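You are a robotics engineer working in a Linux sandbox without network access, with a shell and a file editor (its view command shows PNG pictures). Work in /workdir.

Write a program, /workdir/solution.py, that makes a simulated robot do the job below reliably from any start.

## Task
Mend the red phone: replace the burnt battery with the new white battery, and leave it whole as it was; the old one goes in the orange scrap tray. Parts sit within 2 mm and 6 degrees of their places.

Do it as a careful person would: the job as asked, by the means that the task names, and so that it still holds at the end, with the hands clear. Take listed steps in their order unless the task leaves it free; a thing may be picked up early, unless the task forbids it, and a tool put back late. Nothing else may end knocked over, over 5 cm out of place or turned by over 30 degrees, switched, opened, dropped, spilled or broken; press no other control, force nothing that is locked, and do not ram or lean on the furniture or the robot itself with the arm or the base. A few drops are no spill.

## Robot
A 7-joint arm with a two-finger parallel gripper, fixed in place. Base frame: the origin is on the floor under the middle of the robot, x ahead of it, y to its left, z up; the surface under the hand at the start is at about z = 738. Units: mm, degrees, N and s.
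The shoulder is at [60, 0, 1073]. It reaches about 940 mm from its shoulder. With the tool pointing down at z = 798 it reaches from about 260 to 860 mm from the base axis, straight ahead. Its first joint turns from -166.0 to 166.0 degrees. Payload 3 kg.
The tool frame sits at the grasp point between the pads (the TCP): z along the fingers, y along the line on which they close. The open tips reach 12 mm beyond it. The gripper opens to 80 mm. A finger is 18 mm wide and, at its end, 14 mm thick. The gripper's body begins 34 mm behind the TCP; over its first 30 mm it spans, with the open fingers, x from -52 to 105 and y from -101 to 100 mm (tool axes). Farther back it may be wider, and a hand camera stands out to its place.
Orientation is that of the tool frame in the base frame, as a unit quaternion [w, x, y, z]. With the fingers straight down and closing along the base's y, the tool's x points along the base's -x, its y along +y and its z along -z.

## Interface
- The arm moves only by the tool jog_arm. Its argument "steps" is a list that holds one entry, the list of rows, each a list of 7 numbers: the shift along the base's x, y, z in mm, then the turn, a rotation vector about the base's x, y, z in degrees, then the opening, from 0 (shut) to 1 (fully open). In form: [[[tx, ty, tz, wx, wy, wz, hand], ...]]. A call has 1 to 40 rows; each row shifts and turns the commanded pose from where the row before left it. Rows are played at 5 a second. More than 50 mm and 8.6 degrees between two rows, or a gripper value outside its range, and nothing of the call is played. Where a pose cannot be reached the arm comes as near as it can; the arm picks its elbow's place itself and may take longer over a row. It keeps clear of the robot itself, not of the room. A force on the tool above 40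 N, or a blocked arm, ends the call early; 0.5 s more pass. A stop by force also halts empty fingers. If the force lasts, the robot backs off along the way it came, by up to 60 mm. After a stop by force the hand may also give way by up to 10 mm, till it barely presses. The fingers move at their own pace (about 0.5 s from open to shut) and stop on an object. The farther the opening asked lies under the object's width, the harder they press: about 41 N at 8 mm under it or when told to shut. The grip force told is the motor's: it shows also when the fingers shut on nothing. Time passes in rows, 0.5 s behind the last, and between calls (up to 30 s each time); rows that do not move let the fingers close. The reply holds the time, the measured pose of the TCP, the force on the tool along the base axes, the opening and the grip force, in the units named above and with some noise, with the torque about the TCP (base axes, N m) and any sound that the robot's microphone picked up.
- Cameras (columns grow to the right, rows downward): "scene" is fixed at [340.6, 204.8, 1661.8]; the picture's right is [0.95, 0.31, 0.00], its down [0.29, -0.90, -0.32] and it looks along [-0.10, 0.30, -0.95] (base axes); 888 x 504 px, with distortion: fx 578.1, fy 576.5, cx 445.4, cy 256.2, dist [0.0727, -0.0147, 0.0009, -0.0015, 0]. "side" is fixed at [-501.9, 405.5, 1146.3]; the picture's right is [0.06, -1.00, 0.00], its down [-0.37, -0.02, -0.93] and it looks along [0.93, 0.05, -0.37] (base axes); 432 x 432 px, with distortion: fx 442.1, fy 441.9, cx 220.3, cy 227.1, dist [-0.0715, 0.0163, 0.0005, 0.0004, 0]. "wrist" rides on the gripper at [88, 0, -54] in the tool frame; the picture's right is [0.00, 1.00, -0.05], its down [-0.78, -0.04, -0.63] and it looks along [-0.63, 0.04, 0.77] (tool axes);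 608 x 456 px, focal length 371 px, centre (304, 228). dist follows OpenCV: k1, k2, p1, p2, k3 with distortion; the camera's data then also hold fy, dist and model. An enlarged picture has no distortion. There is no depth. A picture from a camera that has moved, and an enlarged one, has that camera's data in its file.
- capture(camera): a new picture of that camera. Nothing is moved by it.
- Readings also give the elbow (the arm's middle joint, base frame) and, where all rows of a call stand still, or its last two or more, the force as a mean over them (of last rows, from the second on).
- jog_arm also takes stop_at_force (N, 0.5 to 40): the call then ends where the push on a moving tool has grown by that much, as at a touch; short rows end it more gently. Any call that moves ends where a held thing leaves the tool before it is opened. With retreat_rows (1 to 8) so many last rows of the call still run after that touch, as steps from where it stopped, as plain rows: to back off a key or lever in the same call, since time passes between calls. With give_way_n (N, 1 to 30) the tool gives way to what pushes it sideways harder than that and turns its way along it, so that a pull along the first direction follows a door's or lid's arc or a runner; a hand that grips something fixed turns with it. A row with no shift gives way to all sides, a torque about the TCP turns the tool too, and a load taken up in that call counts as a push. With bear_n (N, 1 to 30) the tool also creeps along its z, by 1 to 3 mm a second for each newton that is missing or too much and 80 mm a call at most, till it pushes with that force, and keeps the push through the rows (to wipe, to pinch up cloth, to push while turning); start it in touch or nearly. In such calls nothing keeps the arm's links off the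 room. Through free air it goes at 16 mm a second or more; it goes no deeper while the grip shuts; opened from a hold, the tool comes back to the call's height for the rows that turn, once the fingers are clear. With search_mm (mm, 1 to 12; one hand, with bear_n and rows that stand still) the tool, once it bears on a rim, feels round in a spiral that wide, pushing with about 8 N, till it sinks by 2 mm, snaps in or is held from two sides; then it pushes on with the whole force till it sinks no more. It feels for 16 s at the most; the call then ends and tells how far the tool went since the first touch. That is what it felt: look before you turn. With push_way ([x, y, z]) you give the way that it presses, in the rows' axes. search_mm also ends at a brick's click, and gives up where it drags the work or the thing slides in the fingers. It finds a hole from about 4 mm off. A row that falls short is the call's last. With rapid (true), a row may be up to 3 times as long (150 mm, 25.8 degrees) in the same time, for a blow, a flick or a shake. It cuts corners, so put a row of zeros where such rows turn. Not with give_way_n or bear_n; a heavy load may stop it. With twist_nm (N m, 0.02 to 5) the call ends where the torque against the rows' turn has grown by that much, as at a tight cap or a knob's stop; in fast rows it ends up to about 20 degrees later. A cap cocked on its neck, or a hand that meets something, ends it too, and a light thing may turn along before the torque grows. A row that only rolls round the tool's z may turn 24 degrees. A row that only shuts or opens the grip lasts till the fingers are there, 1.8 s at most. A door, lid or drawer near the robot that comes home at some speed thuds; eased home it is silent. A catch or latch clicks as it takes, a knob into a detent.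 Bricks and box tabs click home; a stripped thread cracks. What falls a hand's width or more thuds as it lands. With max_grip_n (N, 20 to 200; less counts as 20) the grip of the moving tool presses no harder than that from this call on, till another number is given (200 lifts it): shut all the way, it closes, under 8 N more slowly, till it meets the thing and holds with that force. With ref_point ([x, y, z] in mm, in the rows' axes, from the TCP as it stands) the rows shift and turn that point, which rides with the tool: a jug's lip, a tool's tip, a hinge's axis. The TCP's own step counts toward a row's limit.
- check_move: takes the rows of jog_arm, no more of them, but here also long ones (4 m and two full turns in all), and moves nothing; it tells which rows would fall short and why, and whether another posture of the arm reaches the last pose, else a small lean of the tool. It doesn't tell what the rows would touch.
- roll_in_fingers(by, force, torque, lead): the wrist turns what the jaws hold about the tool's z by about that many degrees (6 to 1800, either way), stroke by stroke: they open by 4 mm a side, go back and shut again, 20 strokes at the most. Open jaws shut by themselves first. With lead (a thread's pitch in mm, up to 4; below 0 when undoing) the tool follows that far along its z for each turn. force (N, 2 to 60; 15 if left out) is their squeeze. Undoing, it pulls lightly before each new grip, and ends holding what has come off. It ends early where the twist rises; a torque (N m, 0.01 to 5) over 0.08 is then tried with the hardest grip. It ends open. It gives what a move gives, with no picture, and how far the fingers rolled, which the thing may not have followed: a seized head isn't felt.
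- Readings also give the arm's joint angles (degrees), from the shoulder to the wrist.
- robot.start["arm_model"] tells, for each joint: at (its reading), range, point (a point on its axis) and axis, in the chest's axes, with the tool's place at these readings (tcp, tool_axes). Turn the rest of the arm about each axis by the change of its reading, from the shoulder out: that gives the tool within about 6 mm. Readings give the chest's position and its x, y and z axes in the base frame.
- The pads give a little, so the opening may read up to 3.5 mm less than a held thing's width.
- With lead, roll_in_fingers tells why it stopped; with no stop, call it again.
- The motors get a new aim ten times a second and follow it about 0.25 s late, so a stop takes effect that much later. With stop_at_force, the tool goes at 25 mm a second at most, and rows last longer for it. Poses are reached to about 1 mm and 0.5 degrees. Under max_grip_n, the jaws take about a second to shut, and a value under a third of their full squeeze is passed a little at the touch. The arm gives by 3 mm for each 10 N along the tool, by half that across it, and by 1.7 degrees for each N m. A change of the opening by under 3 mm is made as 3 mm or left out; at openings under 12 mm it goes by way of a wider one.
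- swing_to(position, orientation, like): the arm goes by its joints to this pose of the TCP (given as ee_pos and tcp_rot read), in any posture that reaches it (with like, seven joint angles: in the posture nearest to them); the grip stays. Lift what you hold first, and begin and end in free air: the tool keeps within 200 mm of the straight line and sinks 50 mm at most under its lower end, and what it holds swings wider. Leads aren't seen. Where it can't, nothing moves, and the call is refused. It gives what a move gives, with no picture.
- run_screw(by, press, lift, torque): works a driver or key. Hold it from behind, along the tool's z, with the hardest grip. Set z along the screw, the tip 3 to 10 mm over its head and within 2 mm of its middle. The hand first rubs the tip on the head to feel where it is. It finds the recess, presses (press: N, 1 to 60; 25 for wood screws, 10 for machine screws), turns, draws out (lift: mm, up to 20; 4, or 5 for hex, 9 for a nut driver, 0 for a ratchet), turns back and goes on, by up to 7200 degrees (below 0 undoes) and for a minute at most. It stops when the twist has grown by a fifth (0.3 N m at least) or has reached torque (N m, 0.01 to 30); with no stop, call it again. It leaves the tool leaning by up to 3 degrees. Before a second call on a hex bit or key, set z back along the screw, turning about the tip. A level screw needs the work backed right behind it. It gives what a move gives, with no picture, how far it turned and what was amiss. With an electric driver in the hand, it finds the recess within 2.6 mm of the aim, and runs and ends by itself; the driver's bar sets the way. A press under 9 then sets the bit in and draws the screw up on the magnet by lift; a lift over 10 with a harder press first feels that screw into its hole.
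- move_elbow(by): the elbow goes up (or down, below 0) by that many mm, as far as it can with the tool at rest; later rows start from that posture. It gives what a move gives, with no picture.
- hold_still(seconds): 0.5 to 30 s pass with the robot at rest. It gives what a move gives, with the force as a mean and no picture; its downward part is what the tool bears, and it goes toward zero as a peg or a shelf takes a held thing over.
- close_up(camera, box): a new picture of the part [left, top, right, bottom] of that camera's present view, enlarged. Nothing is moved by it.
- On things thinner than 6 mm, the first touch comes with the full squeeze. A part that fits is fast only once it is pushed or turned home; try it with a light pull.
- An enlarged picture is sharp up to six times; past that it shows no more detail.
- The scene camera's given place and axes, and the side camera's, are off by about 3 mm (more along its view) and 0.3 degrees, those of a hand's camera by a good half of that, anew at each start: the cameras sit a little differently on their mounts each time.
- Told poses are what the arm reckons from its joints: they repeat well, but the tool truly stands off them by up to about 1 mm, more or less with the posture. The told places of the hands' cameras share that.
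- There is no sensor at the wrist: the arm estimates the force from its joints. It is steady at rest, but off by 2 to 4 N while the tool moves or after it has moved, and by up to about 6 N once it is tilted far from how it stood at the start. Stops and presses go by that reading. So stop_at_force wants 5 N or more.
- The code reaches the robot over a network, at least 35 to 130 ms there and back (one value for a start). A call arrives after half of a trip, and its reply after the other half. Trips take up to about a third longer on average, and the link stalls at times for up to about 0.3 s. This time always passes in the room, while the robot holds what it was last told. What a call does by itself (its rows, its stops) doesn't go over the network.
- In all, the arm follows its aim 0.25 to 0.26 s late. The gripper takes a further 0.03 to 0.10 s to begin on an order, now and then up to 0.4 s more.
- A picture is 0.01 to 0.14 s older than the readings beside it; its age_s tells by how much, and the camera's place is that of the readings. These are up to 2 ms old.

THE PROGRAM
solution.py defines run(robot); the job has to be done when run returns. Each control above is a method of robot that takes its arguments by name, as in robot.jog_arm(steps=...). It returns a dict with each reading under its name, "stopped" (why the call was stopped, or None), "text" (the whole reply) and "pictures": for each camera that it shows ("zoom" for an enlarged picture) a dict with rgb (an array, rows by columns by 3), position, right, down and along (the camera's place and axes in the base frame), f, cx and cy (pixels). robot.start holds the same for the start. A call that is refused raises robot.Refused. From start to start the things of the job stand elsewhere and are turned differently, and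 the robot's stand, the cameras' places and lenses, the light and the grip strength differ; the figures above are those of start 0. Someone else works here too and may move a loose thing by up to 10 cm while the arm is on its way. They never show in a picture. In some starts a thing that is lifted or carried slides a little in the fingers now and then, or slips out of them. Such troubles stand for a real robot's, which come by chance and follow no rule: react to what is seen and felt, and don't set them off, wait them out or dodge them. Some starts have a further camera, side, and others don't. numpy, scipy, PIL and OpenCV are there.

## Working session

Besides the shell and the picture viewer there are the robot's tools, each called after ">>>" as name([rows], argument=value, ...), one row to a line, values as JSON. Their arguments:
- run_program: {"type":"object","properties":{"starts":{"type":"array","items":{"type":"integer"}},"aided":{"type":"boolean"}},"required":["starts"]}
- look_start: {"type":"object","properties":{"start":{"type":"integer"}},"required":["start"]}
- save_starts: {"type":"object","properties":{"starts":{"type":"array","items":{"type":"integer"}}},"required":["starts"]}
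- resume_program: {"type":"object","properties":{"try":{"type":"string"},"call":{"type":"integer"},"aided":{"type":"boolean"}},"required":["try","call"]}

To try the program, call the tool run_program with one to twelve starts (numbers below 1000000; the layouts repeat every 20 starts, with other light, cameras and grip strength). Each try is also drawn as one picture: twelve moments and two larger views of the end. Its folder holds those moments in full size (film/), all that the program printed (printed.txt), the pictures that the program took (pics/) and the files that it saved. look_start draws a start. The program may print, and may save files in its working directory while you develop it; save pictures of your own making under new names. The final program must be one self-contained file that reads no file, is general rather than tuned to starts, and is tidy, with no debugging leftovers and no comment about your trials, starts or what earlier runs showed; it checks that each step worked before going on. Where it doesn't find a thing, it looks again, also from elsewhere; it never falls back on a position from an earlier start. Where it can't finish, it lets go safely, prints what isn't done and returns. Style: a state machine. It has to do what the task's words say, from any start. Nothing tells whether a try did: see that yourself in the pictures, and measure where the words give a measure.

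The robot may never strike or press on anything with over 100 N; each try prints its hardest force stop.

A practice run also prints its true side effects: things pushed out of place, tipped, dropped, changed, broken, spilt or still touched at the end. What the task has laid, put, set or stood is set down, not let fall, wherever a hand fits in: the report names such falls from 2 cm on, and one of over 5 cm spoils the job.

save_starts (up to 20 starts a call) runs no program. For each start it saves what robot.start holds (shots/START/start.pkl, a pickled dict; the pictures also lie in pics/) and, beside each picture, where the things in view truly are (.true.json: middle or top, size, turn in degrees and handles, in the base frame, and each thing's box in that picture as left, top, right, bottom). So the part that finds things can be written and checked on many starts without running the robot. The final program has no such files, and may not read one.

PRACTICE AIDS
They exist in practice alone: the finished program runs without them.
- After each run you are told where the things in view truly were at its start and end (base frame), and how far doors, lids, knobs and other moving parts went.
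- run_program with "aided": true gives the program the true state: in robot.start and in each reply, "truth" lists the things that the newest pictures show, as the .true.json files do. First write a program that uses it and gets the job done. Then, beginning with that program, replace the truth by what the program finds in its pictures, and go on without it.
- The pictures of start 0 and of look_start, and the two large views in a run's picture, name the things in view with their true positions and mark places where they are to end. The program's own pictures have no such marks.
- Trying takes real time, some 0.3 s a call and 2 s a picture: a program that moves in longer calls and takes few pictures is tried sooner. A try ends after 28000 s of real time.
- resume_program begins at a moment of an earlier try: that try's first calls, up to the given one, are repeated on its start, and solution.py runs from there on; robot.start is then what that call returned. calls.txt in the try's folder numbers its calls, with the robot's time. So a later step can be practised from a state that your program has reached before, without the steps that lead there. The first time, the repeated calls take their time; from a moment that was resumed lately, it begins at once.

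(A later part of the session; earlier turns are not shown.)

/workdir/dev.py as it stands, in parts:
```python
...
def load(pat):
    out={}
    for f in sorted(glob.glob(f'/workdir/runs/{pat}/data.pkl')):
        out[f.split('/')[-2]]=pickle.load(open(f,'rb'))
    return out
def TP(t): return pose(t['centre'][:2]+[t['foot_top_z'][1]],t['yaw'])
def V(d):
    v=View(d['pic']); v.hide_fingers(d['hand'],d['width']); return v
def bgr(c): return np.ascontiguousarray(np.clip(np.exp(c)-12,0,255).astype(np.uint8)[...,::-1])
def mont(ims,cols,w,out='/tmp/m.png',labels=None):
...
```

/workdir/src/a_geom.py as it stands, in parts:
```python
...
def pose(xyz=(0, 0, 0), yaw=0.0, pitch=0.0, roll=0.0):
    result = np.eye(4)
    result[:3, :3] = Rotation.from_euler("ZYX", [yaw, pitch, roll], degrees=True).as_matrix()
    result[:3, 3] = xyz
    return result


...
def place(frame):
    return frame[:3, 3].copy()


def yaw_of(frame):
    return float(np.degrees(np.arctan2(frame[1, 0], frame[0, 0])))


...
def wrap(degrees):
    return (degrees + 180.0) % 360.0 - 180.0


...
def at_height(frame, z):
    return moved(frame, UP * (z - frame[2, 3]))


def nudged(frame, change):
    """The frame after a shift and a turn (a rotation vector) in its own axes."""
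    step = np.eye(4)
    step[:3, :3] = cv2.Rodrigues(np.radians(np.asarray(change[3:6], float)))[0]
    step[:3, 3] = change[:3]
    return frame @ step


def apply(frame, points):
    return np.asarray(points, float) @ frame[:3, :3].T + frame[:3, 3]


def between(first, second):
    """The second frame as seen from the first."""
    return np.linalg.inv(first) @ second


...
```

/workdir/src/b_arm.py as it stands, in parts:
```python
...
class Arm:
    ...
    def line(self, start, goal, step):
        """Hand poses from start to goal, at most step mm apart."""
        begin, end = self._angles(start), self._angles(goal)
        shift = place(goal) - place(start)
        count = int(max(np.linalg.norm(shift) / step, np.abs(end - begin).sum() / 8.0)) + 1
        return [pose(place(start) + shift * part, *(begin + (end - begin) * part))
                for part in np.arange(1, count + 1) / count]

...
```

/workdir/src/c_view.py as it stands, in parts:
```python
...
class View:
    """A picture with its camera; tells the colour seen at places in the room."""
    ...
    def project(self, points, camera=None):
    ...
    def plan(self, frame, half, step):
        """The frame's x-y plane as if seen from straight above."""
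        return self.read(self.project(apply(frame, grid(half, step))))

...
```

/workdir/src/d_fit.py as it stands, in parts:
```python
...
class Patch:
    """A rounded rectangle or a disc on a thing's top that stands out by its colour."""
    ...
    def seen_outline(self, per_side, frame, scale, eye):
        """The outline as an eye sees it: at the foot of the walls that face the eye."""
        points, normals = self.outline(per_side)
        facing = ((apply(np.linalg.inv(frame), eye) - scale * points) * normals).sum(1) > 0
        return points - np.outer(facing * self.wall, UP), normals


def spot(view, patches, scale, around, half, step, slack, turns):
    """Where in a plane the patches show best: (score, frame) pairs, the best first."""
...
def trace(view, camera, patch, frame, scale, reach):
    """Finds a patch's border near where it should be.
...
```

View /tmp/m.png

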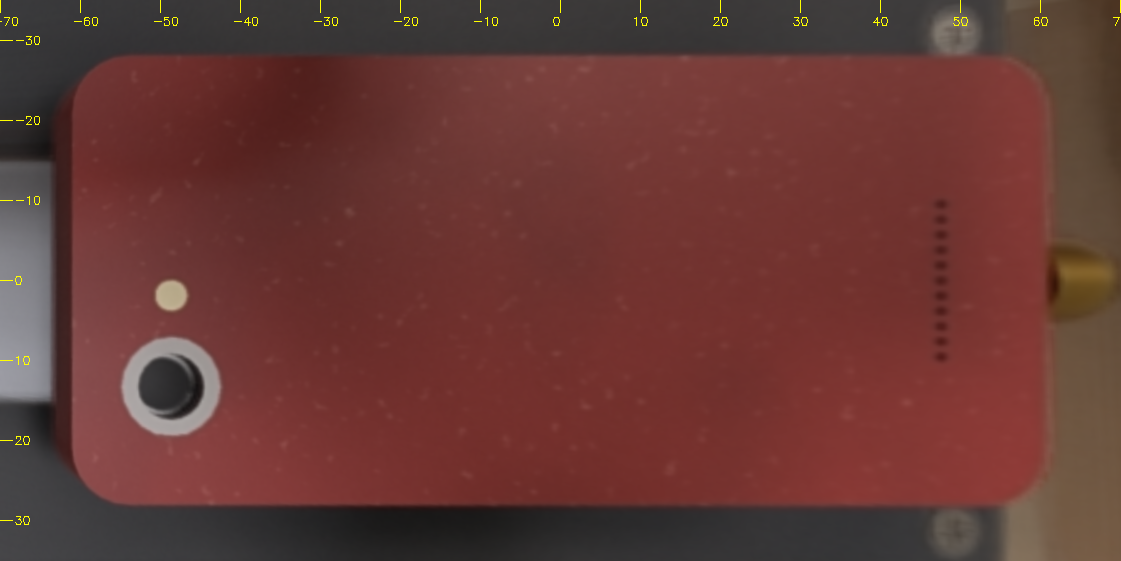

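```bash
cd /workdir && cat >> dev.py <<'E'
def ruler(c,half,k=8,d=10):
    i=bgr(c); cx,cy=i.shape[1]//2,i.shape[0]//2
    for x in range(-(half[0]//d)*d,half[0]+1,d): cv2.line(i,(cx+k*x,0),(cx+k*x,12),(0,255,255)); cv2.putText(i,str(x),(cx-8+k*x,25),0,.4,(0,255,255))
    for x in range(-(half[1]//d)*d,half[1]+1,d): cv2.line(i,(0,cy+k*x),(12,cy+k*x),(0,255,255)); cv2.putText(i,str(x),(14,cy+4+k*x),0,.4,(0,255,255))
    return i
E
cat > t.py <<'E'
from dev import *
np.set_printoptions(precision=2)
R=load('01[789]*'); ims=[]
P=[Patch(RED/0.3,(61,28.1),8,wall=10.6),Patch(-RED/0.3,(6.1,6.1),6.1,(-48.6,13.3))]
BLUE=np.array([0,0,1.])
B=[Patch(BLUE/0.3,(23.8,20),2,(3.9,0)),Patch(WARM/0.5,(3.9,20),1.5,(-23.8,0))]
for n in list(R):
    D=R[n]; t=D[3]['truth']['red back cover']; ph=TP(t)
    vs=[V(d) for d in D[:4]]
    f=fit(vs,P,ph,1.0,(5,5,0.01,0,0,3),(5,3,1.5,1),0.05,(1.5,1.5,2.5,.2,.2,.2))
    v=V(D[4]); v.camera=nudged(v.camera,f.camera_error); b=TP(D[4]['truth']['white battery'])
    g=fit([v],B,b,f.scale,(5,5,2,0,0,3),(3,1.5,1))
    r=between(b,g.frame)
    print(n[-2:],t['size'][0],round(f.scale*122,2),f.camera_error[:3],place(r),round(yaw_of(r),2),round(g.support,2),round(g.in_view,2))
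    if g.in_view>.95: ims.append(v.plan(g.frame,(35*f.scale+.01,25*f.scale+.01),0.1*f.scale)[0])
cv2.imwrite('/tmp/m.png',ruler(np.mean(ims,0),(35,25),10,5))
E
time python3 t.py
```

```text
20 119.0 115.32 [0.37 1.6  7.37] [0.5  0.41 0.89] 0.66 0.88 1.0
21 124.0 124.07 [0.8  1.96 2.32] [ 1.37 -2.4   1.51] -2.57 0.7 0.56
22 121.0 120.38 [ 1.45 -1.21  1.86] [-1.7  -0.17  0.17] -0.78 0.88 1.0
23 124.0 123.89 [-1.89  1.34  0.29] [ 0.23 -0.59  1.01] -0.11 1.0 1.0
24 121.0 120.63 [-1.16  0.19  0.93] [0.45 0.18 1.35] 0.4 1.0 1.0
25 124.0 123.87 [-0.21  2.84  0.89] [-0.39 -1.01  0.52] 0.08 1.0 1.0
26 120.0 120.3 [-0.55 -0.25  2.43] [-1.18  0.99  0.7 ] -0.23 0.88 1.0
27 126.0 125.14 [ 1.57  1.71 -1.07] [-0.02 -0.03  0.53] 0.09 1.0 1.0
28 120.0 119.28 [ 0.23  2.02 -0.62] [-2.61  0.82  1.41] 0.42 0.83 0.69
29 126.0 126.83 [-1.65  0.61 -1.57] [-1.3  -0.57  0.07] 0.37 0.87 0.85
30 127.0 127.65 [-2.02  0.5  -1.81] [-1.05 -0.8  -0.03] -0.1 0.88 1.0
31 119.0 119.88 [-1.87  0.57  2.59] [-0.82  0.52  0.42] -0.06 0.88 1.0
32 119.0 119.08 [1.83 0.14 3.37] [-1.29  0.13  0.8 ] 0.02 0.88 1.0
33 127.0 127.37 [-1.52  1.25 -0.28] [-1.36  1.3  -0.02] -0.25 1.0 1.0
34 123.0 123.28 [-0.18  2.27  4.81] [0.47 0.19 0.37] -0.12 1.0 1.0
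35 118.0 118.02 [ 0.68 -0.33  3.9 ] [ 0.26 -1.14  0.85] -0.21 1.0 1.0
36 119.0 119.0 [-0.33  0.76 -2.52] [0.44 0.18 1.45] 0.56 1.0 1.0
37 121.0 120.43 [-1.34  1.13  3.31] [-1.22  0.29  0.95] 0.36 0.88 1.0
38 126.0 126.23 [ 0.4   1.76 -2.17] [-1.44 -0.2   1.13] 0.05 0.85 1.0
39 126.0 127.09 [-0.6   0.5   0.56] [-0.07  0.04  0.18] -0.18 1.0 1.0
real	0m5.623s
user	0m5.539s
sys	0m0.308s
```

View /tmp/m.png

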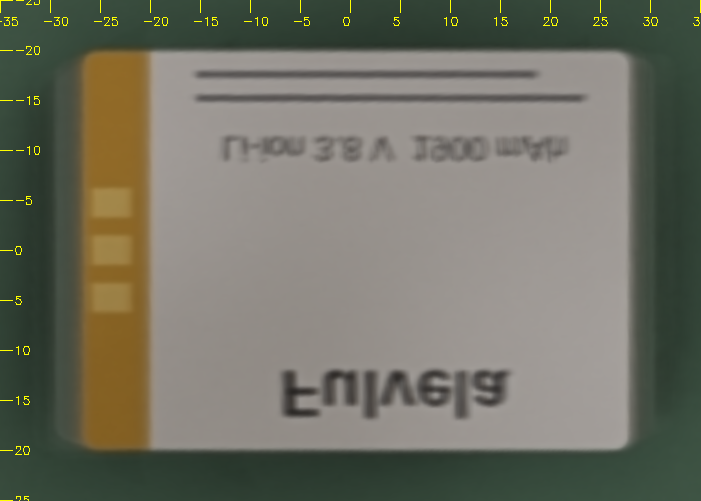

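```bash
cd /workdir && cat >> dev.py <<'E'
def sides(v,patches,frame,scale,reach=1.2):
    """mean outward miss in mm per side (+x,+y,-x,-y) of each patch"""
    out=[]
    for p in patches:
        pts,pix,ac,_=trace(v,v.camera,p,frame,scale,reach)
        P,N=p.seen_outline(12,frame,scale,place(v.camera))
        m=np.full(48,np.nan)
        for q,x,a in zip(pts,pix,ac):
            k=np.argmin(np.linalg.norm(P-q,axis=1)); u=v.project(apply(frame,scale*q))
            m[k]=((x-u)@a)/((v.project(apply(frame,scale*q+N[k]))-u)@a)
        out+=[np.nanmedian(r) if np.isfinite(r).any() else np.nan for r in m.reshape(4,12)]
    return np.array(out)
E
cat > t.py <<'E'
from dev import *
np.set_printoptions(precision=2)
R=load('01[789]*'); S=[];S2=[]
P=[Patch(RED/0.3,(61,28.1),8,wall=10.6),Patch(-RED/0.3,(6.1,6.1),6.1,(-48.6,13.3))]
BLUE=np.array([0,0,1.])
B=[Patch(BLUE/0.3,(24.3,20),2,(3.4,0)),Patch(WARM/0.5,(3.4,20),1.5,(-24.3,0))]
T=[Patch(WARM/0.35,(62,62),14,wall=0)]
for n in list(R):
    D=R[n]; t=D[3]['truth']['red back cover']; ph=TP(t)
    vs=[V(d) for d in D[1:4]]
    f=fit(vs,P,ph,1.0,(5,5,0.3,0,0,3),(5,3,1.5,1),0.05,(1.5,1.5,2.5,.2,.2,.2))
    for v in vs: v.camera=nudged(v.camera,f.camera_error); S.append(sides(v,P,f.frame,f.scale))
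    v=V(D[4]); v.camera=nudged(v.camera,f.camera_error); b=TP(D[4]['truth']['white battery'])
    g=fit([v],B,b,f.scale,(5,5,2,0,0,3),(3,1.5,1)); S2.append(sides(v,B,g.frame,f.scale))
    v=V(D[0]); t0=time.time()
    fb=spot(v,B,f.scale,at_height(ph,b[2,3]),(320,220),2.5,4,range(0,360,8)); t1=time.time()
    tr=TP(D[5]['truth']['orange scrap tray'])
    ft=spot(v,T,1,at_height(ph,tr[2,3]),(320,220),4,10,range(0,90,6))
    print(n[-2:],t['size'][0],round(f.scale*122,1),place(between(b,g.frame)),round(g.support,2),'| bat',np.array([s for s,_ in fb[:2]]),place(between(b,fb[0][1]))[:2].round(),round(yaw_of(between(b,fb[0][1]))),'| tray',np.array([s for s,_ in ft[:2]]),place(between(tr,ft[0][1]))[:2].round(),round(t1-t0,1))
print(np.nanmean(S,0),np.nanstd(S,0)); print(np.nanmean(S2,0),np.nanstd(S2,0))
E
time python3 t.py
cat > t2.py <<'E'
from dev import *
import json
np.set_printoptions(precision=2)
P=[Patch(RED/0.45,(61,28.1),8)]
for k in range(20):
    s=pickle.load(open(f'shots/{k}/start.pkl','rb')); 
    t=[t for f in glob.glob(f'shots/{k}/pics/*.true.json') for t in (lambda j:j if isinstance(j,list) else j['things'])(json.load(open(f))) if t['name']=='red back cover'][0]; ph=TP(t)
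    v=View(s['pictures']['scene']); t0=time.time()
    F=spot(v,P,1,pose((300,300,770)),(650,650),4,7,range(0,180,6))
    print(k,[(round(sc,2),int(np.linalg.norm((place(f)-place(ph))[:2])),int(wrap(2*yaw_of(between(ph,f)))/2)) for sc,f in F],round(time.time()-t0,1))
E
python3 t2.py
```

```text
20 119.0 115.4 [1.52 0.42 0.7 ] 1.0 | bat [0.95 0.44] [-3.  2.] -2 | tray [0.75 0.44] [-0. -3.] 0.2
21 124.0 123.5 [ 0.87 -0.6   0.15] 1.0 | bat [1.   0.46] [ 2. -1.] -2 | tray [1.  0.6] [-4.  1.] 0.2
22 121.0 120.4 [-0.59 -0.19  0.17] 1.0 | bat [1.   0.45] [-4.  0.] 1 | tray [1.   0.44] [-0. -2.] 0.2
23 124.0 123.5 [ 0.42 -0.65  0.62] 1.0 | bat [0.99 0.46] [-3. -3.] 0 | tray [1.   0.46] [-3. -1.] 0.2
24 121.0 120.7 [0.26 0.19 0.93] 1.0 | bat [0.95 0.45] [-2.  4.] 4 | tray [0.99 0.4 ] [-6. -1.] 0.2
25 124.0 123.7 [-0.48 -0.75 -0.46] 1.0 | bat [1.   0.45] [-0. -1.] -2 | tray [1.   0.42] [-7. -3.] 0.2
26 120.0 120.5 [-0.08  0.98  0.6 ] 1.0 | bat [0.98 0.46] [2. 3.] -1 | tray [1.  0.4] [ 2. -0.] 0.2
27 126.0 125.0 [-0.1  -0.03  0.15] 1.0 | bat [1.   0.46] [ 2. -2.] 2 | tray [0.74 0.5 ] [-3. -1.] 0.2
28 120.0 117.8 [-1.4   0.46 -0.07] 1.0 | bat [0.99 0.46] [-1.  1.] -4 | tray [0.74 0.49] [-14.  -0.] 0.2
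29 126.0 127.5 [-0.62 -1.01  0.29] 1.0 | bat [1.   0.46] [2. 1.] -1 | tray [0.93 0.48] [-7. -1.] 0.2
30 127.0 127.6 [ 0.06 -0.78 -0.34] 1.0 | bat [1.   0.43] [-1. -2.] -1 | tray [0.99 0.49] [-3.  2.] 0.2
31 119.0 119.9 [0.2  0.46 0.28] 1.0 | bat [1.   0.45] [3. 3.] -3 | tray [1.   0.45] [-4. -1.] 0.2
32 119.0 118.9 [-0.23  0.14  0.54] 1.0 | bat [1.   0.44] [-0.  3.] -2 | tray [1.   0.46] [-0.  0.] 0.2
33 127.0 127.3 [-0.28  1.17 -0.3 ] 1.0 | bat [1.   0.45] [1. 3.] -1 | tray [0.97 0.49] [-7. -4.] 0.2
34 123.0 123.3 [0.45 0.2  0.14] 1.0 | bat [0.97 0.43] [-3. -4.] 1 | tray [0.95 0.47] [-2. -5.] 0.2
35 118.0 117.8 [ 0.43 -1.11  0.71] 1.0 | bat [1.   0.46] [ 1. -0.] 3 | tray [1.   0.51] [-2.  1.] 0.2
36 119.0 119.1 [0.38 0.2  1.08] 1.0 | bat [0.98 0.43] [ 0. -1.] -2 | tray [1.   0.46] [2. 7.] 0.2
37 121.0 120.3 [-0.14  0.31  0.7 ] 1.0 | bat [0.99 0.54] [ 4. -1.] -2 | tray [1.   0.47] [-3.  0.] 0.2
38 126.0 126.2 [-0.43 -0.26  0.89] 0.97 | bat [1.   0.48] [-2.  1.] 1 | tray [1.   0.47] [-4.  1.] 0.2
39 126.0 127.2 [-0.18  0.06 -0.07] 1.0 | bat [1.   0.46] [-1.  0.] -1 | tray [0.92 0.46] [-4. -1.] 0.2
[-0.02  0.06 -0.06  0.06  0.02  0.03  0.02  0.01] [0.27 0.07 0.09 0.06 0.05 0.08 0.09 0.06]
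[-0.07  0.06 -0.01  0.06  0.01  0.02 -0.06  0.02] [0.1  0.08 0.04 0.07 0.04 0.03 0.03 0.03]
0 [(1.0, 6, -3), (0.46, 557, 9), (0.44, 561, -3), (0.4, 1097, 39)] 0.2
1 [(0.91, 9, 2), (0.4, 1143, 38), (0.4, 1127, 38), (0.4, 1111, 38)] 0.2
2 [(0.88, 8, 0), (0.4, 1084, -90), (0.4, 1056, -90), (0.4, 1028, -90)] 0.2
3 [(0.89, 6, 3), (0.4, 1097, 51), (0.4, 1078, 51), (0.4, 1059, 51)] 0.2
4 [(0.89, 1, 1), (0.4, 1107, 43), (0.4, 1088, 43), (0.4, 1071, 43)] 0.2
5 [(0.79, 1, 1), (0.4, 1135, 44), (0.4, 1117, 44), (0.4, 1100, 44)] 0.2
6 [(0.96, 3, 1), (0.51, 167, -53), (0.51, 194, -53), (0.4, 1073, 49)] 0.2
7 [(0.85, 7, -1), (0.4, 1051, 47), (0.4, 1031, 47), (0.4, 1012, 47)] 0.2
8 [(0.91, 2, -3), (0.4, 1188, 45), (0.4, 1170, 45), (0.4, 1153, 45)] 0.2
9 [(0.85, 4, 1), (0.4, 1177, 44), (0.4, 1160, 44), (0.4, 1143, 44)] 0.2
10 [(0.81, 5, -2), (0.4, 1017, 52), (0.4, 997, 52), (0.4, 978, 52)] 0.2
11 [(0.87, 2, -3), (0.4, 1112, 51), (0.4, 1093, 51), (0.4, 1075, 51)] 0.2
12 [(0.97, 6, 1), (0.4, 1062, 85), (0.4, 1037, 85), (0.4, 1012, 85)] 0.2
13 [(0.79, 6, 5), (0.4, 1143, 41), (0.4, 1123, 41), (0.4, 1105, 41)] 0.2
14 [(0.91, 4, -9), (0.43, 559, 63), (0.42, 491, 75), (0.4, 521, 75)] 0.2
15 [(0.93, 8, -2), (0.51, 144, -74), (0.42, 447, -62), (0.4, 1114, 46)] 0.2
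16 [(0.87, 7, -3), (0.62, 177, -45), (0.43, 495, -32), (0.41, 484, 75)] 0.2
17 [(0.98, 1, -2), (0.4, 1048, 46), (0.4, 1029, 46), (0.4, 1012, 46)] 0.2
18 [(0.85, 1, 1), (0.49, 366, 85), (0.42, 399, -59), (0.4, 1144, 49)] 0.2
19 [(0.86, 3, 2), (0.4, 1060, 38), (0.4, 1043, 38), (0.4, 1027, 38)] 0.2
real	0m7.806s
user	0m7.880s
sys	0m0.127s
```

```bash
cd /workdir && cat > t.py <<'E'
from dev import *
np.set_printoptions(precision=2)
R=load('017*'); 
P=[Patch(RED/0.3,(61,28.1),8,wall=10.6),Patch(-RED/0.3,(6.1,6.1),6.1,(-48.6,13.3))]
for n in list(R):
    D=R[n]; t=D[3]['truth']['red back cover']; ph=TP(t)
    vs=[V(d) for d in D[1:4]]
    f=fit(vs,P,ph,1.0,(5,5,0.3,0,0,3),(5,3,1.5,1),0.05,(1.5,1.5,2.5,.2,.2,.2)); print(f)
    for v,d in zip(vs,D[1:]): v.camera=nudged(v.camera,f.camera_error); print(sides(v,P,f.frame,f.scale),d['pic']['age_s'],place(between(ph,d['hand'])))
    vs=[V(d) for d in D[1:4]]
    f=fit(vs,P,ph,119/122,(5,5,0.3,0,0,3),(5,3,1.5,1),0.0,(1.5,1.5,2.5,.2,.2,.2)); print(f)
    for v,d in zip(vs,D[1:]): v.camera=nudged(v.camera,f.camera_error); print(sides(v,P,f.frame,f.scale),d['pic']['age_s'],place(between(ph,d['hand'])))
E
python3 t.py
```

```text
Fit(frame=array([[  0.79,   0.61,   0.  , 271.47],
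       [ -0.61,   0.79,   0.  , 558.49],
       [  0.  ,   0.  ,   1.  , 771.09],
       [  0.  ,   0.  ,   0.  ,   1.  ]]), scale=np.float64(0.9456742677155605), camera_error=array([-0.83,  0.81,  7.39, -0.28,  0.63, -0.68]), support=np.float64(1.0), in_view=1.0)
[ 0.05  0.09  0.06  0.08  0.04  0.04  0.21 -0.05] 0.123 [ -4.47 -15.52  39.1 ]
[-0.14  0.09 -0.06  0.03 -0.01  0.06  0.08  0.07] 0.118 [-3.53 14.89 54.91]
[-0.47 -0.09 -0.1   0.05  0.03  0.04  0.02  0.04] 0.124 [ -3.4  -15.32  39.6 ]
Fit(frame=array([[  0.79,   0.61,   0.  , 271.86],
       [ -0.61,   0.79,   0.  , 558.69],
       [  0.  ,   0.  ,   1.  , 771.07],
       [  0.  ,   0.  ,   0.  ,   1.  ]]), scale=np.float64(0.9754098360655737), camera_error=array([-1.34,  0.12,  3.62, -0.42,  0.79, -0.36]), support=np.float64(0.9027777777777778), in_view=1.0)
[-0.03  0.07  0.19 -0.03  0.03  0.1   0.27 -0.14] 0.123 [ -4.47 -15.52  39.1 ]
[-0.78 -1.13 -0.01  0.93 -0.16 -0.82  0.07  0.95] 0.118 [-3.53 14.89 54.91]
[-0.11  0.06 -0.15 -0.01  0.08  0.05 -0.01  0.03] 0.124 [ -3.4  -15.32  39.6 ]
```

```bash
cd /workdir && cat >> dev.py <<'E'
import json
def PV(path):
    j=json.load(open(path[:-4]+'.json')); j['rgb']=cv2.imread(path)[...,::-1]
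    return View({k:(np.array(x) if isinstance(x,list) else x) for k,x in j.items()})
E
cat runs/002_start0/pics/016_wrist.json; echo; cat > t.py <<'E'
from dev import *
np.set_printoptions(precision=2)
P=[Patch(RED/0.3,(61,28.1),8,wall=10.6),Patch(-RED/0.3,(6.1,6.1),6.1,(-48.6,13.3))]
vs=[PV(f'runs/002_start0/pics/{k}_wrist.png') for k in ('009','016','018','020')]+[PV('runs/003_start0/pics/007_wrist.png')]
f=fit(vs,P,pose((272,558,771),-39),119/122,(5,5,0.3,0,0,3),(5,3,1.5,1),0.004,(1.5,1.5,2.5,.2,.2,.2)); print(f)
ims=[]
for p,z in (('003_start0/pics/031',-1),('003_start0/pics/035',-1),('004_start0/pics/071',-2.6),('010_start0/pics/162',-9)):
    v=PV(f'runs/{p}_wrist.png'); v.camera=nudged(v.camera,f.camera_error)
    c=v.plan(f.frame@pose((0,0,z)),(62*f.scale+.01,30*f.scale+.01),0.125*f.scale)[0]
    ims.append(ruler(c+(.5 if z==-1 else 0),(62,30),8,5))
mont(ims,2,993)
E
python3 t.py
```

```text
{"position": [203.5, 614.1, 903.1], "right": [0.6298, 0.7748, 0.0549], "down": [0.5788, -0.5154, 0.632], "along": [0.5179, -0.3662, -0.7731], "f": 370.8, "cx": 304.0, "cy": 228.0, "age_s": 0.033}
Fit(frame=array([[  0.78,   0.62,   0.  , 272.37],
       [ -0.62,   0.78,   0.  , 558.3 ],
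       [  0.  ,   0.  ,   1.  , 770.98],
       [  0.  ,   0.  ,   0.  ,   1.  ]]), scale=np.float64(0.9785492164939333), camera_error=array([-0.08, -0.16,  1.88, -0.02, -0.04,  0.04]), support=np.float64(0.9921875), in_view=0.8)
```

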